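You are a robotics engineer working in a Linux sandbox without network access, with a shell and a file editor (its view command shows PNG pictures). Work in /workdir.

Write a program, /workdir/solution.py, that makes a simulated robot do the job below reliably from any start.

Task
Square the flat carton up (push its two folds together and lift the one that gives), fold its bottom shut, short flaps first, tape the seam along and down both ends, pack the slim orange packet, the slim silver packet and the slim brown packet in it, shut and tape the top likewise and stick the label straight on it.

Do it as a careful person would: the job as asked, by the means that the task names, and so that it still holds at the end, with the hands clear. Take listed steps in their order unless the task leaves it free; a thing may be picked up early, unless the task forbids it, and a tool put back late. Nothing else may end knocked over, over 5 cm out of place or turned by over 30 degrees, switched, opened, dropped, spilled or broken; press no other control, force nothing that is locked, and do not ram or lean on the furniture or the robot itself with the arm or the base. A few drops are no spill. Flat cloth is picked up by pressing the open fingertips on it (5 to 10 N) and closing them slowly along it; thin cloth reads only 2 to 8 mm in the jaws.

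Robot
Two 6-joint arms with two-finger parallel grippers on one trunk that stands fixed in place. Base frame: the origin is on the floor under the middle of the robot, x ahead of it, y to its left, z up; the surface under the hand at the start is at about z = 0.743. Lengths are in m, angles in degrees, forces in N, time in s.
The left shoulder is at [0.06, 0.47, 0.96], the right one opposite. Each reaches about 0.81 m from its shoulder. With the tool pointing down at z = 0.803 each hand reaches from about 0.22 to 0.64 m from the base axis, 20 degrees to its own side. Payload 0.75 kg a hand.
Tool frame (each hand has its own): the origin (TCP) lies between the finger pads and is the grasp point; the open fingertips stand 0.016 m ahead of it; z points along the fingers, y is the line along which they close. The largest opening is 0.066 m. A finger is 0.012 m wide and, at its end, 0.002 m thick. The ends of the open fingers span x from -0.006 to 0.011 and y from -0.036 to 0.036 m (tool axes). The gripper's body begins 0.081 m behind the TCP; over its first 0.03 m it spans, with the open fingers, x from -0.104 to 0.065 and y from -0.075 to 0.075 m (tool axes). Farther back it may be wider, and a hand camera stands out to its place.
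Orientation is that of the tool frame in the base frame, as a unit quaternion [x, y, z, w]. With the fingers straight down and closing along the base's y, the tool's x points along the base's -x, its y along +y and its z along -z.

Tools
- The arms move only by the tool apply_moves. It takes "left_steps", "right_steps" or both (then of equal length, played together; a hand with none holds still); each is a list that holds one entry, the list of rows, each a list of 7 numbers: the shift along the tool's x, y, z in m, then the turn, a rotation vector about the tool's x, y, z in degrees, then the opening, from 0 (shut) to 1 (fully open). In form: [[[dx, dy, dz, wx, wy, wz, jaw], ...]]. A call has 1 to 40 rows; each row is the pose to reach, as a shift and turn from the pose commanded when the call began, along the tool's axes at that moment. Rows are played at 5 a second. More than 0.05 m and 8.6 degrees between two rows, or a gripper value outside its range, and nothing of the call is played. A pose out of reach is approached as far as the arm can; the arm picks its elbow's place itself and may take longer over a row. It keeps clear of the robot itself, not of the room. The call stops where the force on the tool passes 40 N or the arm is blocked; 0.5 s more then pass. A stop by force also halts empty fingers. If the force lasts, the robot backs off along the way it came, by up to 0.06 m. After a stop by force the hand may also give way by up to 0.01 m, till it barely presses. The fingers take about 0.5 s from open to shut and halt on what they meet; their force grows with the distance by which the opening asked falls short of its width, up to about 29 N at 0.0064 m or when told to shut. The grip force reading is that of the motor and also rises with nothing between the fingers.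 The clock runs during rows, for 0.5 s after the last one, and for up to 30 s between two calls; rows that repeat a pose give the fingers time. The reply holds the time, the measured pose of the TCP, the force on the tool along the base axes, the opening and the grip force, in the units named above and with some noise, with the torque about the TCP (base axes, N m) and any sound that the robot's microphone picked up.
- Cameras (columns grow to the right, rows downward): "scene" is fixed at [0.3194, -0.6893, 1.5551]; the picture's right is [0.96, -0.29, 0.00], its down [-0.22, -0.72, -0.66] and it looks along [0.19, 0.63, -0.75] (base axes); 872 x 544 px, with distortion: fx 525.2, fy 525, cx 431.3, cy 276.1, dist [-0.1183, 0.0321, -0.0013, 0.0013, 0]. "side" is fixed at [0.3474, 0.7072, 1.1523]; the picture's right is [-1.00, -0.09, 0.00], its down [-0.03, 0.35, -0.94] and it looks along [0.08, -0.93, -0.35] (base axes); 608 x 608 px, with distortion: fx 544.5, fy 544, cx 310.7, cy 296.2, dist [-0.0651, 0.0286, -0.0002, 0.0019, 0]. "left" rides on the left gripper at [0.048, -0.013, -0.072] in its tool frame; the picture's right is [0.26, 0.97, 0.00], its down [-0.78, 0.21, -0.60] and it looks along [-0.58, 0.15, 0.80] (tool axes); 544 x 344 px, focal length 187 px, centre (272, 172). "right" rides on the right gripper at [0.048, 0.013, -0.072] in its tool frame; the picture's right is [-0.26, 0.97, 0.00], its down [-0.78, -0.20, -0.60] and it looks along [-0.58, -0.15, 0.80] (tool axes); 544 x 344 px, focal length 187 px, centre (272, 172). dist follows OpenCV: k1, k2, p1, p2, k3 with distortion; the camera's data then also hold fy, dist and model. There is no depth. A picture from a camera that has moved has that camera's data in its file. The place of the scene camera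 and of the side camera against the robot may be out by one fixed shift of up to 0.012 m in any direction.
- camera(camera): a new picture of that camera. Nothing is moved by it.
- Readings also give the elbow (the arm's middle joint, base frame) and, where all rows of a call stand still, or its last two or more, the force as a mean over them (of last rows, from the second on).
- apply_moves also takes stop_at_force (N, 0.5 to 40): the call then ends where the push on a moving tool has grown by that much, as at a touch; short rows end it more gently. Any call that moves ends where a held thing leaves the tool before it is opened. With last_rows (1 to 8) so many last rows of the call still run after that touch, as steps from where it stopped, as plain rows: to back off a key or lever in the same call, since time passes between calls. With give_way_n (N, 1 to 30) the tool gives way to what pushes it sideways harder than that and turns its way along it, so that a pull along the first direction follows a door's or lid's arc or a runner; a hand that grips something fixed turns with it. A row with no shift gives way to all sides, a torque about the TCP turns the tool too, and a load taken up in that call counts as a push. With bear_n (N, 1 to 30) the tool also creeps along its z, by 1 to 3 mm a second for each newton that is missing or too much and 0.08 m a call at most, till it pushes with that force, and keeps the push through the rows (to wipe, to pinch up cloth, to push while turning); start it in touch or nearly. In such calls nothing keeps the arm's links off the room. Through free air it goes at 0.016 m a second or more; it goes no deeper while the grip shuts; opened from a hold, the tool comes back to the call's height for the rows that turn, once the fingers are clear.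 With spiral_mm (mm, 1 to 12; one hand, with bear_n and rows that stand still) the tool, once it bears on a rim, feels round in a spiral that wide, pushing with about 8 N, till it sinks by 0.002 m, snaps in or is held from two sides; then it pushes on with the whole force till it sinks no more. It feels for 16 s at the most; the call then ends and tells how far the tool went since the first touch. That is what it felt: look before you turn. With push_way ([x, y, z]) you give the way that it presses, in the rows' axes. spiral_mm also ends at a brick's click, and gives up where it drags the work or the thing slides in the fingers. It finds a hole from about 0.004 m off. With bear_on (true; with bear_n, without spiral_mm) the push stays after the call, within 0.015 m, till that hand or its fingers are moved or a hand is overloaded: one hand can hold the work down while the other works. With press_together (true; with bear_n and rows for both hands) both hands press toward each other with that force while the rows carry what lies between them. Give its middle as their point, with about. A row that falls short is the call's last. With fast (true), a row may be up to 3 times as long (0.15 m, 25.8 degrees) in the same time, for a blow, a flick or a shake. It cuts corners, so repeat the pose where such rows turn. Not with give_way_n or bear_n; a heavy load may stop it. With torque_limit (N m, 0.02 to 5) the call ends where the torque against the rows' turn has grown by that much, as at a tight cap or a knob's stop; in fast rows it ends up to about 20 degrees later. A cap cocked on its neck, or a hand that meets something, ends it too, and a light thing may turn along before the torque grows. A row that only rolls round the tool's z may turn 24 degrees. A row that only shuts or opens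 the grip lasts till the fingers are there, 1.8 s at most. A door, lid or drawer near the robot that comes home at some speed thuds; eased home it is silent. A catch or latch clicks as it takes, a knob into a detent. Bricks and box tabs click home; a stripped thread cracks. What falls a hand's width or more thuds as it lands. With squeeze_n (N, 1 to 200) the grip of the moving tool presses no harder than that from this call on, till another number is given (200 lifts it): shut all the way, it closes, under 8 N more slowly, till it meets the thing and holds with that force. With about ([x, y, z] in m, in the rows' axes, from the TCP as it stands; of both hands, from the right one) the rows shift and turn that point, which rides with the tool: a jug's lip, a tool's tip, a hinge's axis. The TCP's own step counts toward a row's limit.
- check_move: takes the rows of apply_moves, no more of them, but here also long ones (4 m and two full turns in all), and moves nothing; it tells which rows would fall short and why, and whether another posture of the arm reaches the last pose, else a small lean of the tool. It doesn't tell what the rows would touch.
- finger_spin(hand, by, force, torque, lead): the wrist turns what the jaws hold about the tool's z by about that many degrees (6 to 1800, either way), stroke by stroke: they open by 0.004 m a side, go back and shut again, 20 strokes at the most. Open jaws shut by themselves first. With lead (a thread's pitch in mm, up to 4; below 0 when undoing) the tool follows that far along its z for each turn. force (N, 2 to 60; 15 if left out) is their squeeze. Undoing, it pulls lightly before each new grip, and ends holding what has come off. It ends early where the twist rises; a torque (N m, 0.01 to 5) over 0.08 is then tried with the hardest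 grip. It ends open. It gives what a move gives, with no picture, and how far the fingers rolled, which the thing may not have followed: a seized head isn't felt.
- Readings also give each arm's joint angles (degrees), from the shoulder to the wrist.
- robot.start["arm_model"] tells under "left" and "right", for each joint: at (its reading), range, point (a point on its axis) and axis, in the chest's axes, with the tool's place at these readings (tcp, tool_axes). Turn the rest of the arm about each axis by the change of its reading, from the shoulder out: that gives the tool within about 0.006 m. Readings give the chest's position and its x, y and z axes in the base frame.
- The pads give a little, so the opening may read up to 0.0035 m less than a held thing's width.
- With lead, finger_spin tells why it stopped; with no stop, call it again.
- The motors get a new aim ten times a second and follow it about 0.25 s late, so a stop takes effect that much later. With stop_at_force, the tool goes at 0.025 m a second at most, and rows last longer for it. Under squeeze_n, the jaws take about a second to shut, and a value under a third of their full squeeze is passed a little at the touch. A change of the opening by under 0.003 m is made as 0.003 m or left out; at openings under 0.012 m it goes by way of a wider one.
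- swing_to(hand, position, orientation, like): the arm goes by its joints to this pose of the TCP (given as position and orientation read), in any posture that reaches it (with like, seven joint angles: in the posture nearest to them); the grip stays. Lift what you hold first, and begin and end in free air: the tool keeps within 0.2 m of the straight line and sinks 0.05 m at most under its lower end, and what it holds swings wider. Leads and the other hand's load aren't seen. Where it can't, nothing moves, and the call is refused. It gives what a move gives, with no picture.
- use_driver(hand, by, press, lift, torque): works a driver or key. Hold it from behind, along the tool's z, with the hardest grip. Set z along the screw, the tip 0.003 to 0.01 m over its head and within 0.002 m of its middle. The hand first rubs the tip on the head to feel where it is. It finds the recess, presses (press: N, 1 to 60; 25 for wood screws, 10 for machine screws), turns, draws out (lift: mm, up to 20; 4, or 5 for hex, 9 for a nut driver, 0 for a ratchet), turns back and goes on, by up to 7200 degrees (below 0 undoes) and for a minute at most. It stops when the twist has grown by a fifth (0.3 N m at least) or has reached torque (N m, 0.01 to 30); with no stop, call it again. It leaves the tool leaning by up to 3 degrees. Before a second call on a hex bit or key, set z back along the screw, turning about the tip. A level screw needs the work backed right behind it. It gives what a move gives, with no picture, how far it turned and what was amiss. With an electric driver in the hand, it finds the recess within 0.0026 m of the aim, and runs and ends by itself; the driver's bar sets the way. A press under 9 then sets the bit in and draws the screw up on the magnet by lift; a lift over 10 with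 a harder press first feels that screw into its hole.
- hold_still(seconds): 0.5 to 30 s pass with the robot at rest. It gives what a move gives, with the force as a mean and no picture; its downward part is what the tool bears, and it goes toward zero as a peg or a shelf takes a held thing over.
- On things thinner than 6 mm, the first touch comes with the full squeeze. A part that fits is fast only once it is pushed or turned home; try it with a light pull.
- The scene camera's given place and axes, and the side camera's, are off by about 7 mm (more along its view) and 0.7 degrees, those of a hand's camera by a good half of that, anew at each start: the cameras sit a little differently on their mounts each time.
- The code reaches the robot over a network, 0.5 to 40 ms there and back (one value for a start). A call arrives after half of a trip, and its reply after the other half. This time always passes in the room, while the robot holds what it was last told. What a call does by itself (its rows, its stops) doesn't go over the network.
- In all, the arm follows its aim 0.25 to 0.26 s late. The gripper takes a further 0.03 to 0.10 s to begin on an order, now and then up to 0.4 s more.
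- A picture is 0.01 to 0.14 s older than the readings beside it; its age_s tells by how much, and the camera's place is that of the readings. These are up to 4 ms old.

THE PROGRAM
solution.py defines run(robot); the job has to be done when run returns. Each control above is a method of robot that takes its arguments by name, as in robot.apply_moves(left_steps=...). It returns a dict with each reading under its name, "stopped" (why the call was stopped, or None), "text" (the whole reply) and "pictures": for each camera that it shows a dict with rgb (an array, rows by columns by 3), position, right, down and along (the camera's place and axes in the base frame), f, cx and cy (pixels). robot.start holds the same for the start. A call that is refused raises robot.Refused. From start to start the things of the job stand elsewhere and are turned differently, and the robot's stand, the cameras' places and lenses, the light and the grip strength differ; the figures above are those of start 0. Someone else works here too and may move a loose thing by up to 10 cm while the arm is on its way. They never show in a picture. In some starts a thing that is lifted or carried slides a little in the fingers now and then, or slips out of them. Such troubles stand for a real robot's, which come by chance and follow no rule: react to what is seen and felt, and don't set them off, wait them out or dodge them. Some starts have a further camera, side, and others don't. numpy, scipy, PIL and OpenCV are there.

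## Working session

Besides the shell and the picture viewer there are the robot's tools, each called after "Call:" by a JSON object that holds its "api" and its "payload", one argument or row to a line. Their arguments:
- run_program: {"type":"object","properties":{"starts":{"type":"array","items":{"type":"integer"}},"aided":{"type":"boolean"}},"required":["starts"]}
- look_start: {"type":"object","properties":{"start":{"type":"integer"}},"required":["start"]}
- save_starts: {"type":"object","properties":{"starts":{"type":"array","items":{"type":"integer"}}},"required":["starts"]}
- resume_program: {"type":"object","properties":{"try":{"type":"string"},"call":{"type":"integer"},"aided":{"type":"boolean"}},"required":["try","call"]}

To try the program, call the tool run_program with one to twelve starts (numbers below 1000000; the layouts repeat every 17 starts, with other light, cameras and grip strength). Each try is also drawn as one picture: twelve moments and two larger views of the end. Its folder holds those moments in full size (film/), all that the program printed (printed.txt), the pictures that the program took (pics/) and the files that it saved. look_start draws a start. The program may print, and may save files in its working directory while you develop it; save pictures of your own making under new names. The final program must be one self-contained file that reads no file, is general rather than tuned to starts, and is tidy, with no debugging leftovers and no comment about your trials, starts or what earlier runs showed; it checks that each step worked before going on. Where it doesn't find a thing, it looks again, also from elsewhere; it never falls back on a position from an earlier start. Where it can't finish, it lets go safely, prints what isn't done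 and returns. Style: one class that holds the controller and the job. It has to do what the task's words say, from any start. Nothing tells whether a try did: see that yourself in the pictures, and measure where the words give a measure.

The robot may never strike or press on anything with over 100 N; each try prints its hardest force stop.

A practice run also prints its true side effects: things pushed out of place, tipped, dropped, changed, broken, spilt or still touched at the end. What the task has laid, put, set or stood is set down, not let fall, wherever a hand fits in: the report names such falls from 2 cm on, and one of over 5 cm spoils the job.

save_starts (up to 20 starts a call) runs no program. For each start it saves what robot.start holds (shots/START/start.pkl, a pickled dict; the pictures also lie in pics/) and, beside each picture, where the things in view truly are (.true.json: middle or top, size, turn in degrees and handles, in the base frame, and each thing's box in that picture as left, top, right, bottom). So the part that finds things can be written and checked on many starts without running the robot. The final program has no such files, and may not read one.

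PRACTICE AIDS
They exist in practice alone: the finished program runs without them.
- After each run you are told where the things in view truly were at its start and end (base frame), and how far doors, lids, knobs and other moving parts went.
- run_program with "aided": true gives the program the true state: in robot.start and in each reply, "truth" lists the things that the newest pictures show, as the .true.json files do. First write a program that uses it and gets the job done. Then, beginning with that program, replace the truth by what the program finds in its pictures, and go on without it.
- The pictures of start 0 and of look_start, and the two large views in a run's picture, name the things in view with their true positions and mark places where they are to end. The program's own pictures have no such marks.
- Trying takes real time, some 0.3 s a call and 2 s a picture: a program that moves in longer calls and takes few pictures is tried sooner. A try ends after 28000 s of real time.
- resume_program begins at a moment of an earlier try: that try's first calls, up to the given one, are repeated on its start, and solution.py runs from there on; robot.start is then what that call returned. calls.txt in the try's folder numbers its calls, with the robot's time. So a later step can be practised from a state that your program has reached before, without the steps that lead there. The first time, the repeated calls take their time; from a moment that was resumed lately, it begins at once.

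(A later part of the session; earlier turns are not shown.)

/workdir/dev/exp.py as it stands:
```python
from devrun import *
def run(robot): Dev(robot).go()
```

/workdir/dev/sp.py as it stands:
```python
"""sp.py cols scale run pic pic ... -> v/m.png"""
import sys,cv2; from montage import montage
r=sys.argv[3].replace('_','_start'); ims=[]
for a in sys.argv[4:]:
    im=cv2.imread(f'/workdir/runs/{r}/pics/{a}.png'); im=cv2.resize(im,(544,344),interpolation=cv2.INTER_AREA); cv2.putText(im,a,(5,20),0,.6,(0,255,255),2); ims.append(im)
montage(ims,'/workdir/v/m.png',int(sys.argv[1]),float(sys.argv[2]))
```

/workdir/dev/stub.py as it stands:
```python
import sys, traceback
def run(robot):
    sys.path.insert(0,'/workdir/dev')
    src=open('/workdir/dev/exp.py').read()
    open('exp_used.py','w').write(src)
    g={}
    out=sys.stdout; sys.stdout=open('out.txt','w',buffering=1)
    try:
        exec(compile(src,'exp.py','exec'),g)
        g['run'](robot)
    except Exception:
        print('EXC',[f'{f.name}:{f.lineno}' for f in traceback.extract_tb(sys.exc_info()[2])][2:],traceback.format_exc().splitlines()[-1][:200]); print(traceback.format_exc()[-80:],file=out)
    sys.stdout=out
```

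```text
truly, at the end (base frame, m): flat carton middle [0.455, -0.01, 0.802], turned -26.0 degrees; label middle [0.38, -0.108, 0.855], turned -116.0 degrees; flat carton back wall middle [0.376, -0.165, 0.802], turned to 89.7 degrees (shut 90.0, open 0.0); flat carton back top flap middle [0.395, -0.126, 0.853], turned to 90.2 degrees (shut 90.0, open 0.0); flat carton left top flap middle [0.345, -0.053, 0.849], turned to 89.9 degrees (shut 90.0, open 0.0); flat carton front top flap middle [0.435, -0.049, 0.853], turned to 90.0 degrees (shut 90.0, open 0.0); flat carton left wall middle [0.306, -0.033, 0.802], turned to 90.3 degrees (shut 90.0, open 0.0); flat carton right top flap middle [0.486, -0.122, 0.849], turned to 89.9 degrees (shut 90.0, open 0.0); flat carton back bottom flap middle [0.395, -0.126, 0.752], turned to 90.0 degrees (shut 90.0, open 0.0); flat carton right wall middle [0.524, -0.142, 0.802], turned to 90.3 degrees (shut 90.0, open 0.0); red tape gun middle [0.466, -0.557, 0.779], turned 6.0 degrees; label feeder middle [0.68, 0.11, 0.787], turned -95.0 degrees
truly, parts that move: flat carton left bottom flap turns from 90 (shut) to 0 (open) degrees: 0 at the start, 0 to 147.6 on the way, 89.9 at the end; flat carton front bottom flap turns from 90 (shut) to 0 (open) degrees: 0 at the start, -0.9 to 90.3 on the way, 90.2 at the end; flat carton left wall turns from 90 (shut) to 0 (open) degrees: 2 at the start, 2 to 135 on the way, 90.3 at the end; flat carton back bottom flap turns from 90 (shut) to 0 (open) degrees: 0 at the start, -1.2 to 90.3 on the way, 90 at the end; flat carton right bottom flap turns from 90 (shut) to 0 (open) degrees: -0 at the start, -0 to 148.2 on the way, 89.8 at the end; flat carton back wall turns from 90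 (shut) to 0 (open) degrees: 178 at the start, 45 to 178 on the way, 89.7 at the end; flat carton left top flap turns from 90 (shut) to 0 (open) degrees: 0 at the start, 0 to 148.3 on the way, 89.9 at the end; flat carton front top flap turns from 90 (shut) to 0 (open) degrees: 0 at the start, -1.8 to 90.3 on the way, 90 at the end
The parcel is finished.

start 137: the program ran to its end; ended at 1196 s after 762 calls; force stops 0; side effects: none; picture: runs/116_start137/film.png
truly, at the start (base frame, m): flat carton middle [0.483, -0.062, 0.741], turned -71.0 degrees; slim orange packet middle [0.343, 0.146, 0.751], turned -77.0 degrees; flat carton inside top [0.441, -0.076, 0.828], turned -71.0 degrees; slim silver packet middle [0.423, 0.22, 0.751], turned -80.0 degrees; slim brown packet middle [0.505, 0.226, 0.751], turned -79.0 degrees; label middle [0.613, 0.261, 0.814], turned -101.0 degrees; flat carton left bottom flap middle [0.386, -0.058, 0.748], turned to 0.0 degrees (shut 90.0, open 0.0); flat carton front bottom flap middle [0.394, -0.092, 0.741], turned to 0.0 degrees (shut 90.0, open 0.0); flat carton left wall middle [0.471, -0.028, 0.748], turned to 2.0 degrees (shut 90.0, open 0.0); flat carton back bottom flap middle [0.449, -0.253, 0.751], turned to 0.0 degrees (shut 90.0, open 0.0); flat carton right bottom flap middle [0.464, -0.285, 0.744], turned to -0.0 degrees (shut 90.0, open 0.0); flat carton back wall middle [0.538, -0.222, 0.751], turned to 178.0 degrees (shut 90.0, open 0.0); flat carton left top flap middle [0.557, 0.001, 0.748], turned to 0.0 degrees (shut 90.0, open 0.0); flat carton front top flap middle [0.572, -0.031, 0.741], turned to 0.0 degrees (shut 90.0, open 0.0); flat carton right wall middle [0.549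, -0.256, 0.744], turned to 2.0 degrees (shut 90.0, open 0.0); flat carton back top flap middle [0.626, -0.192, 0.751], turned to 0.0 degrees (shut 90.0, open 0.0)
truly, at the end (base frame, m): flat carton middle [0.462, -0.001, 0.792], turned -27.0 degrees; slim orange packet middle [0.469, -0.036, 0.758], turned -27.0 degrees; slim silver packet middle [0.405, -0.135, 0.758], turned -27.0 degrees; slim brown packet middle [0.428, -0.082, 0.758], turned -27.0 degrees; label middle [0.384, -0.104, 0.845], turned -116.0 degrees; flat carton left top flap middle [0.354, -0.043, 0.838], turned to 90.3 degrees (shut 90.0, open 0.0); flat carton back wall middle [0.386, -0.157, 0.792], turned to 90.5 degrees (shut 90.0, open 0.0); flat carton back top flap middle [0.405, -0.118, 0.842], turned to 90.2 degrees (shut 90.0, open 0.0); flat carton front top flap middle [0.443, -0.039, 0.842], turned to 90.2 degrees (shut 90.0, open 0.0); flat carton left wall middle [0.315, -0.024, 0.792], turned to 89.5 degrees (shut 90.0, open 0.0); flat carton right top flap middle [0.494, -0.114, 0.838], turned to 90.0 degrees (shut 90.0, open 0.0); flat carton left bottom flap middle [0.354, -0.043, 0.745], turned to 89.7 degrees (shut 90.0, open 0.0); flat carton back bottom flap middle [0.405, -0.118, 0.741], turned to 90.0 degrees (shut 90.0, open 0.0); flat carton right wall middle [0.533, -0.133, 0.792], turned to 89.5 degrees (shut 90.0, open 0.0); flat carton front bottom flap middle [0.443, -0.039, 0.741], turned to 90.0 degrees (shut 90.0, open 0.0); flat carton right bottom flap middle [0.494, -0.114, 0.745], turned to 89.7 degrees (shut 90.0, open 0.0)
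truly, parts that move: flat carton left bottom flap turns from 90 (shut) to 0 (open) degrees: 0 at the start, 0 to 156.8 on the way, 89.7 at the end; flat carton front bottom flap turns from 90 (shut) to 0 (open) degrees: 0 at the start, 0 to 90.6 on the way, 90 at the end; flat carton left wall turns from 90 (shut) to 0 (open) degrees: 2 at the start, 2 to 135 on the way, 89.5 at the end; flat carton back bottom flap turns from 90 (shut) to 0 (open) degrees: 0 at the start, -0.8 to 90.5 on the way, 90 at the end; flat carton right bottom flap turns from 90 (shut) to 0 (open) degrees: -0 at the start, -0 to 148.2 on the way, 89.7 at the end; flat carton back wall turns from 90 (shut) to 0 (open) degrees: 178 at the start, 45 to 178 on the way, 90.5 at the end; flat carton left top flap turns from 90 (shut) to 0 (open) degrees: 0 at the start, 0 to 148.9 on the way, 90.3 at the end; flat carton front top flap turns from 90 (shut) to 0 (open) degrees: 0 at the start, -0.1 to 90.3 on the way, 90.2 at the end
The parcel is finished.

start 138: the program ran to its end; ended at 1150 s after 742 calls; force stops 0; side effects: none; picture: runs/116_start138/film.png
truly, at the start (base frame, m): flat carton middle [0.384, -0.075, 0.741], turned -68.0 degrees; slim orange packet middle [0.34, 0.137, 0.75], turned -22.0 degrees; flat carton inside top [0.343, -0.092, 0.827], turned -68.0 degrees; slim silver packet middle [0.35, 0.3, 0.75], turned 84.0 degrees; slim brown packet middle [0.492, 0.185, 0.75], turned 74.0 degrees; label middle [0.63, 0.228, 0.814], turned -118.0 degrees; flat carton left bottom flap middle [0.288, -0.077, 0.747], turned to 0.0 degrees (shut 90.0, open 0.0); flat carton front bottom flap middle [0.298, -0.111, 0.741], turned to 0.0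 degrees (shut 90.0, open 0.0); flat carton left wall middle [0.371, -0.043, 0.747], turned to 2.0 degrees (shut 90.0, open 0.0); flat carton left top flap middle [0.454, -0.009, 0.747], turned to 0.0 degrees (shut 90.0, open 0.0); flat carton front top flap middle [0.471, -0.04, 0.741], turned to 0.0 degrees (shut 90.0, open 0.0); flat carton back bottom flap middle [0.362, -0.268, 0.75], turned to 0.0 degrees (shut 90.0, open 0.0); flat carton back wall middle [0.449, -0.232, 0.75], turned to 178.0 degrees (shut 90.0, open 0.0); flat carton right bottom flap middle [0.379, -0.299, 0.744], turned to -0.0 degrees (shut 90.0, open 0.0); flat carton right wall middle [0.462, -0.265, 0.744], turned to 2.0 degrees (shut 90.0, open 0.0); flat carton back top flap middle [0.536, -0.197, 0.75], turned to 0.0 degrees (shut 90.0, open 0.0)
truly, at the end (base frame, m): flat carton middle [0.453, -0.003, 0.791], turned -25.0 degrees; slim orange packet middle [0.446, -0.031, 0.757], turned -25.0 degrees; flat carton inside top [0.416, -0.082, 0.747], turned -25.0 degrees; slim silver packet middle [0.395, -0.137, 0.757], turned -25.0 degrees; slim brown packet middle [0.419, -0.083, 0.757], turned -25.0 degrees; label middle [0.377, -0.108, 0.844], turned -115.0 degrees; flat carton back top flap middle [0.396, -0.121, 0.842], turned to 90.2 degrees (shut 90.0, open 0.0); flat carton back wall middle [0.378, -0.16, 0.791], turned to 89.6 degrees (shut 90.0, open 0.0); flat carton left top flap middle [0.344, -0.048, 0.838], turned to 90.4 degrees (shut 90.0, open 0.0); flat carton front top flap middle [0.434, -0.042, 0.842], turned to 90.2 degrees (shut 90.0, open 0.0); flat carton left wall middle [0.305, -0.03, 0.791], turned to 90.4 degrees (shut 90.0, open 0.0); flat carton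 right top flap middle [0.486, -0.114, 0.838], turned to 90.0 degrees (shut 90.0, open 0.0); red tape gun middle [0.521, -0.494, 0.768], turned 14.0 degrees; flat carton back bottom flap middle [0.396, -0.121, 0.741], turned to 90.0 degrees (shut 90.0, open 0.0); flat carton right wall middle [0.525, -0.133, 0.791], turned to 90.4 degrees (shut 90.0, open 0.0); flat carton left bottom flap middle [0.344, -0.048, 0.744], turned to 89.7 degrees (shut 90.0, open 0.0)
truly, parts that move: flat carton left bottom flap turns from 90 (shut) to 0 (open) degrees: 0 at the start, 0 to 164.1 on the way, 89.7 at the end; flat carton front bottom flap turns from 90 (shut) to 0 (open) degrees: 0 at the start, 0 to 90.5 on the way, 90 at the end; flat carton left wall turns from 90 (shut) to 0 (open) degrees: 2 at the start, 2 to 135 on the way, 90.4 at the end; flat carton left top flap turns from 90 (shut) to 0 (open) degrees: 0 at the start, 0 to 149 on the way, 90.4 at the end; flat carton front top flap turns from 90 (shut) to 0 (open) degrees: 0 at the start, -0.2 to 90.3 on the way, 90.2 at the end; flat carton back bottom flap turns from 90 (shut) to 0 (open) degrees: 0 at the start, -0.7 to 90.5 on the way, 90 at the end; flat carton back wall turns from 90 (shut) to 0 (open) degrees: 178 at the start, 45 to 178 on the way, 89.6 at the end; flat carton right bottom flap turns from 90 (shut) to 0 (open) degrees: -0 at the start, -0 to 141.3 on the way, 89.7 at the end
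The parcel is finished.

start 139: the program ran to its end; ended at 1149 s after 761 calls; force stops 0; side effects: none; picture: runs/116_start139/film.png
truly, at the start (base frame, m): flat carton middle [0.499, -0.101, 0.747], turned -105.0 degrees; slim orange packet middle [0.356, 0.145, 0.757], turned -88.0 degrees; flat carton inside top [0.456, -0.089, 0.834], turned -105.0 degrees; slim silver packet middle [0.44, 0.206, 0.757], turned -87.0 degrees; slim brown packet middle [0.55, 0.158, 0.757], turned -91.0 degrees; label middle [0.641, 0.147, 0.821], turned -94.0 degrees; flat carton front bottom flap middle [0.408, -0.076, 0.747], turned to 0.0 degrees (shut 90.0, open 0.0); flat carton back bottom flap middle [0.364, -0.24, 0.757], turned to 0.0 degrees (shut 90.0, open 0.0); flat carton left bottom flap middle [0.421, -0.043, 0.754], turned to 0.0 degrees (shut 90.0, open 0.0); flat carton right bottom flap middle [0.358, -0.275, 0.75], turned to -0.0 degrees (shut 90.0, open 0.0); flat carton left wall middle [0.508, -0.067, 0.754], turned to 2.0 degrees (shut 90.0, open 0.0); flat carton back wall middle [0.454, -0.264, 0.757], turned to 178.0 degrees (shut 90.0, open 0.0); flat carton right wall middle [0.445, -0.299, 0.75], turned to 2.0 degrees (shut 90.0, open 0.0); flat carton front top flap middle [0.589, -0.125, 0.747], turned to 0.0 degrees (shut 90.0, open 0.0); flat carton left top flap middle [0.595, -0.09, 0.754], turned to 0.0 degrees (shut 90.0, open 0.0); flat carton back top flap middle [0.545, -0.289, 0.757], turned to 0.0 degrees (shut 90.0, open 0.0)
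truly, at the end (base frame, m): flat carton middle [0.46, -0.014, 0.798], turned -27.0 degrees; slim orange packet middle [0.448, -0.04, 0.764], turned -27.0 degrees; slim silver packet middle [0.393, -0.144, 0.764], turned -27.0 degrees; slim brown packet middle [0.419, -0.091, 0.764], turned -28.0 degrees; label middle [0.379, -0.115, 0.85], turned -117.0 degrees; flat carton back wall middle [0.379, -0.168, 0.798], turned to 89.7 degrees (shut 90.0, open 0.0); flat carton back top flap middle [0.399, -0.13, 0.849], turned to 90.3 degrees (shut 90.0, open 0.0); flat carton left top flap middle [0.349, -0.055, 0.844], turned to 90.9 degrees (shut 90.0, open 0.0); flat carton front top flap middle [0.44, -0.053, 0.849], turned to 90.3 degrees (shut 90.0, open 0.0); flat carton left wall middle [0.311, -0.035, 0.798], turned to 90.3 degrees (shut 90.0, open 0.0); flat carton right top flap middle [0.489, -0.127, 0.843], turned to 91.9 degrees (shut 90.0, open 0.0); flat carton right wall middle [0.527, -0.147, 0.798], turned to 90.3 degrees (shut 90.0, open 0.0); flat carton back bottom flap middle [0.399, -0.13, 0.747], turned to 90.0 degrees (shut 90.0, open 0.0); flat carton left bottom flap middle [0.349, -0.055, 0.751], turned to 89.7 degrees (shut 90.0, open 0.0); flat carton front bottom flap middle [0.44, -0.053, 0.747], turned to 90.0 degrees (shut 90.0, open 0.0); flat carton right bottom flap middle [0.489, -0.127, 0.751], turned to 89.7 degrees (shut 90.0, open 0.0)
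truly, parts that move: flat carton front bottom flap turns from 90 (shut) to 0 (open) degrees: 0 at the start, 0 to 90.4 on the way, 90 at the end; flat carton back bottom flap turns from 90 (shut) to 0 (open) degrees: 0 at the start, -0.1 to 90.5 on the way, 90 at the end; flat carton left bottom flap turns from 90 (shut) to 0 (open) degrees: 0 at the start, 0 to 153.8 on the way, 89.7 at the end; flat carton right bottom flap turns from 90 (shut) to 0 (open) degrees: -0 at the start, -0 to 147.8 on the way, 89.7 at the end; flat carton left wall turns from 90 (shut) to 0 (open) degrees: 2 at the start, 2 to 135 on the way, 90.3 at the end; flat carton back wall turns from 90 (shut) to 0 (open) degrees: 178 at the start, 45 to 178 on the way, 89.7 at the end; flat carton right wall turns from 90 (shut) to 0 (open) degrees: 2 at the start, 2 to 135 on the way, 90.3 at the end; flat carton front top flap turns from 90 (shut) to 0 (open) degrees: 0 at the start, -0.1 to 90.4 on the way, 90.3 at the end
The parcel is finished.

start 140: the program ran to its end; ended at 1128 s after 748 calls; force stops 0; side effects: none; picture: runs/116_start140/film.png
truly, at the start (base frame, m): flat carton middle [0.356, -0.07, 0.733], turned -66.0 degrees; slim orange packet middle [0.25, 0.142, 0.743], turned -87.0 degrees; flat carton inside top [0.315, -0.089, 0.82], turned -66.0 degrees; slim silver packet middle [0.332, 0.163, 0.743], turned -98.0 degrees; slim brown packet middle [0.455, 0.242, 0.743], turned 82.0 degrees; label middle [0.56, 0.202, 0.807], turned -78.0 degrees; flat carton left bottom flap middle [0.259, -0.075, 0.74], turned to 0.0 degrees (shut 90.0, open 0.0); flat carton left wall middle [0.341, -0.038, 0.74], turned to 2.0 degrees (shut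 90.0, open 0.0); flat carton front bottom flap middle [0.27, -0.109, 0.733], turned to 0.0 degrees (shut 90.0, open 0.0); flat carton left top flap middle [0.423, -0.001, 0.74], turned to 0.0 degrees (shut 90.0, open 0.0); flat carton front top flap middle [0.441, -0.032, 0.733], turned to 0.0 degrees (shut 90.0, open 0.0); label feeder middle [0.586, 0.208, 0.769], turned -78.0 degrees; flat carton back bottom flap middle [0.34, -0.264, 0.743], turned to 0.0 degrees (shut 90.0, open 0.0); flat carton back wall middle [0.425, -0.225, 0.743], turned to 178.0 degrees (shut 90.0, open 0.0); flat carton back top flap middle [0.511, -0.187, 0.743], turned to 0.0 degrees (shut 90.0, open 0.0); flat carton right bottom flap middle [0.358, -0.294, 0.736], turned to -0.0 degrees (shut 90.0, open 0.0)
truly, at the end (base frame, m): flat carton middle [0.441, 0.002, 0.784], turned -25.0 degrees; slim orange packet middle [0.44, -0.029, 0.75], turned 155.0 degrees; flat carton inside top [0.405, -0.077, 0.739], turned -25.0 degrees; slim silver packet middle [0.376, -0.128, 0.75], turned -25.0 degrees; slim brown packet middle [0.425, -0.086, 0.75], turned 154.0 degrees; label middle [0.371, -0.102, 0.837], turned -114.0 degrees; flat carton back top flap middle [0.388, -0.117, 0.835], turned to 90.2 degrees (shut 90.0, open 0.0); flat carton back wall middle [0.37, -0.157, 0.784], turned to 90.3 degrees (shut 90.0, open 0.0); flat carton front top flap middle [0.423, -0.038, 0.835], turned to 90.2 degrees (shut 90.0, open 0.0); flat carton left top flap middle [0.334, -0.045, 0.831], turned to 90.0 degrees (shut 90.0, open 0.0); red tape gun middle [0.472, -0.459, 0.761], turned 7.0 degrees; flat carton left wall middle [0.295, -0.027, 0.784], turned to 89.7 degrees (shut 90.0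, open 0.0); flat carton right top flap middle [0.477, -0.11, 0.831], turned to 90.0 degrees (shut 90.0, open 0.0); label feeder middle [0.586, 0.208, 0.769], turned -78.0 degrees; flat carton right wall middle [0.516, -0.128, 0.784], turned to 89.7 degrees (shut 90.0, open 0.0); flat carton back bottom flap middle [0.388, -0.117, 0.733], turned to 90.0 degrees (shut 90.0, open 0.0)
truly, parts that move: flat carton left bottom flap turns from 90 (shut) to 0 (open) degrees: 0 at the start, 0 to 150.7 on the way, 89.7 at the end; flat carton left wall turns from 90 (shut) to 0 (open) degrees: 2 at the start, 2 to 135 on the way, 89.7 at the end; flat carton front bottom flap turns from 90 (shut) to 0 (open) degrees: 0 at the start, 0 to 90.4 on the way, 90 at the end; flat carton left top flap turns from 90 (shut) to 0 (open) degrees: 0 at the start, 0 to 142.7 on the way, 90 at the end; flat carton front top flap turns from 90 (shut) to 0 (open) degrees: 0 at the start, 0 to 90.3 on the way, 90.2 at the end; flat carton back bottom flap turns from 90 (shut) to 0 (open) degrees: 0 at the start, -1.3 to 90.4 on the way, 90 at the end; flat carton back wall turns from 90 (shut) to 0 (open) degrees: 178 at the start, 45 to 178 on the way, 90.3 at the end; flat carton back top flap turns from 90 (shut) to 0 (open) degrees: 0 at the start, -0.2 to 90.3 on the way, 90.2 at the end
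The parcel is finished.

start 141: the program ran to its end; ended at 1131 s after 748 calls; force stops 0; side effects: none; picture: runs/116_start141/film.png
truly, at the start (base frame, m): flat carton middle [0.457, -0.124, 0.737], turned -85.0 degrees; slim orange packet middle [0.35, 0.216, 0.746], turned -79.0 degrees; flat carton inside top [0.413, -0.128, 0.823], turned -85.0 degrees; slim silver packet middle [0.438, 0.185, 0.746], turned -96.0 degrees; slim brown packet middle [0.529, 0.214, 0.746], turned -84.0 degrees; label middle [0.615, 0.118, 0.81], turned -95.0 degrees; flat carton left bottom flap middle [0.365, -0.097, 0.744], turned to 0.0 degrees (shut 90.0, open 0.0); flat carton front bottom flap middle [0.364, -0.132, 0.737], turned to 0.0 degrees (shut 90.0, open 0.0); flat carton left wall middle [0.454, -0.089, 0.744], turned to 2.0 degrees (shut 90.0, open 0.0); flat carton left top flap middle [0.544, -0.082, 0.744], turned to 0.0 degrees (shut 90.0, open 0.0); flat carton front top flap middle [0.551, -0.117, 0.737], turned to 0.0 degrees (shut 90.0, open 0.0); flat carton back bottom flap middle [0.378, -0.301, 0.746], turned to 0.0 degrees (shut 90.0, open 0.0); flat carton back wall middle [0.471, -0.294, 0.746], turned to 178.0 degrees (shut 90.0, open 0.0); label feeder middle [0.64, 0.116, 0.772], turned -95.0 degrees; flat carton right bottom flap middle [0.384, -0.336, 0.74], turned to -0.0 degrees (shut 90.0, open 0.0); flat carton right wall middle [0.474, -0.329, 0.74], turned to 2.0 degrees (shut 90.0, open 0.0)
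truly, at the end (base frame, m): flat carton middle [0.466, -0.01, 0.787], turned -27.0 degrees; slim orange packet middle [0.458, -0.038, 0.754], turned -27.0 degrees; flat carton inside top [0.427, -0.087, 0.743], turned -27.0 degrees; slim silver packet middle [0.393, -0.135, 0.754], turned -27.0 degrees; slim brown packet middle [0.429, -0.088, 0.754], turned -27.0 degrees; label middle [0.391, -0.11, 0.84], turned -116.0 degrees; flat carton back wall middle [0.39, -0.166, 0.787], turned to 90.8 degrees (shut 90.0, open 0.0); flat carton back top flap middle [0.409, -0.127, 0.838], turned to 90.2 degrees (shut 90.0, open 0.0); flat carton left top flap middle [0.358, -0.052, 0.834], turned to 90.0 degrees (shut 90.0, open 0.0); flat carton front top flap middle [0.447, -0.048, 0.838], turned to 90.2 degrees (shut 90.0, open 0.0); flat carton left wall middle [0.319, -0.033, 0.787], turned to 89.2 degrees (shut 90.0, open 0.0); flat carton right top flap middle [0.498, -0.124, 0.834], turned to 90.0 degrees (shut 90.0, open 0.0); flat carton right wall middle [0.536, -0.143, 0.787], turned to 89.2 degrees (shut 90.0, open 0.0); flat carton back bottom flap middle [0.409, -0.127, 0.737], turned to 90.0 degrees (shut 90.0, open 0.0); flat carton left bottom flap middle [0.358, -0.052, 0.74], turned to 89.7 degrees (shut 90.0, open 0.0); flat carton front bottom flap middle [0.447, -0.048, 0.737], turned to 90.0 degrees (shut 90.0, open 0.0)
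truly, parts that move: flat carton left bottom flap turns from 90 (shut) to 0 (open) degrees: 0 at the start, 0 to 153.2 on the way, 89.7 at the end; flat carton front bottom flap turns from 90 (shut) to 0 (open) degrees: 0 at the start, -1.5 to 90.3 on the way, 90 at the end; flat carton left wall turns from 90 (shut) to 0 (open) degrees: 2 at the start, 2 to 135 on the way, 89.2 at the end; flat carton left top flap turns from 90 (shut) to 0 (open) degrees: 0 at the start, 0 to 142.7 on the way, 90 at the end; flat carton front top flap turns from 90 (shut) to 0 (open) degrees: 0 at the start, -0.9 to 90.3 on the way, 90.2 at the end; flat carton back bottom flap turns from 90 (shut) to 0 (open) degrees: 0 at the start, -1.6 to 90.3 on the way, 90 at the end; flat carton back wall turns from 90 (shut) to 0 (open) degrees: 178 at the start, 45 to 178 on the way, 90.8 at the end; flat carton right bottom flap turns from 90 (shut) to 0 (open) degrees: -0 at the start, -0.1 to 148.8 on the way, 89.8 at the end
The parcel is finished.

start 142: the program ran to its end; ended at 1179 s after 751 calls; force stops 0; side effects: none; picture: runs/116_start142/film.png
truly, at the start (base frame, m): flat carton middle [0.418, -0.152, 0.735], turned -90.0 degrees; slim orange packet middle [0.304, 0.125, 0.745], turned -91.0 degrees; flat carton inside top [0.373, -0.152, 0.822], turned -90.0 degrees; slim silver packet middle [0.389, 0.121, 0.745], turned -93.0 degrees; slim brown packet middle [0.474, 0.117, 0.745], turned -95.0 degrees; label middle [0.565, 0.128, 0.809], turned -93.0 degrees; flat carton left wall middle [0.418, -0.117, 0.742], turned to 2.0 degrees (shut 90.0, open 0.0); flat carton left bottom flap middle [0.328, -0.117, 0.742], turned to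 0.0 degrees (shut 90.0, open 0.0); flat carton front bottom flap middle [0.324, -0.152, 0.735], turned to 0.0 degrees (shut 90.0, open 0.0); flat carton left top flap middle [0.508, -0.117, 0.742], turned to 0.0 degrees (shut 90.0, open 0.0); flat carton front top flap middle [0.512, -0.152, 0.735], turned to 0.0 degrees (shut 90.0, open 0.0); flat carton back wall middle [0.417, -0.322, 0.745], turned to 178.0 degrees (shut 90.0, open 0.0); flat carton back bottom flap middle [0.323, -0.322, 0.745], turned to 0.0 degrees (shut 90.0, open 0.0); flat carton right wall middle [0.417, -0.357, 0.738], turned to 2.0 degrees (shut 90.0, open 0.0); flat carton right bottom flap middle [0.327, -0.357, 0.738], turned to -0.0 degrees (shut 90.0, open 0.0); flat carton back top flap middle [0.511, -0.322, 0.745], turned to 0.0 degrees (shut 90.0, open 0.0)
truly, at the end (base frame, m): flat carton middle [0.461, 0.001, 0.786], turned -26.0 degrees; slim orange packet middle [0.456, -0.029, 0.752], turned -26.0 degrees; flat carton inside top [0.423, -0.078, 0.741], turned -26.0 degrees; slim silver packet middle [0.417, -0.137, 0.752], turned -25.0 degrees; slim brown packet middle [0.429, -0.08, 0.752], turned -25.0 degrees; label middle [0.39, -0.101, 0.838], turned -115.0 degrees; flat carton back wall middle [0.389, -0.158, 0.786], turned to 91.4 degrees (shut 90.0, open 0.0); flat carton back top flap middle [0.408, -0.119, 0.836], turned to 90.2 degrees (shut 90.0, open 0.0); flat carton left top flap middle [0.355, -0.044, 0.831], turned to 91.4 degrees (shut 90.0, open 0.0); flat carton front top flap middle [0.442, -0.038, 0.836], turned to 90.2 degrees (shut 90.0, open 0.0); flat carton left wall middle [0.315, -0.026, 0.786], turned to 88.6 degrees (shut 90.0, open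 0.0); flat carton right top flap middle [0.496, -0.114, 0.833], turned to 89.9 degrees (shut 90.0, open 0.0); red tape gun middle [0.405, -0.555, 0.762], turned 8.0 degrees; label feeder middle [0.591, 0.127, 0.771], turned -93.0 degrees; flat carton back bottom flap middle [0.408, -0.119, 0.735], turned to 90.0 degrees (shut 90.0, open 0.0); flat carton left bottom flap middle [0.355, -0.044, 0.739], turned to 89.7 degrees (shut 90.0, open 0.0)
truly, parts that move: flat carton left wall turns from 90 (shut) to 0 (open) degrees: 2 at the start, 2 to 135 on the way, 88.6 at the end; flat carton left bottom flap turns from 90 (shut) to 0 (open) degrees: 0 at the start, 0 to 159.8 on the way, 89.7 at the end; flat carton front bottom flap turns from 90 (shut) to 0 (open) degrees: 0 at the start, -0.2 to 90.4 on the way, 90 at the end; flat carton left top flap turns from 90 (shut) to 0 (open) degrees: 0 at the start, 0 to 150.7 on the way, 91.4 at the end; flat carton front top flap turns from 90 (shut) to 0 (open) degrees: 0 at the start, -2.1 to 90.3 on the way, 90.2 at the end; flat carton back wall turns from 90 (shut) to 0 (open) degrees: 178 at the start, 45 to 178 on the way, 91.4 at the end; flat carton back bottom flap turns from 90 (shut) to 0 (open) degrees: 0 at the start, -0.8 to 90.4 on the way, 90 at the end; flat carton right wall turns from 90 (shut) to 0 (open) degrees: 2 at the start, 2 to 135 on the way, 88.6 at the end
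The parcel is finished.
```

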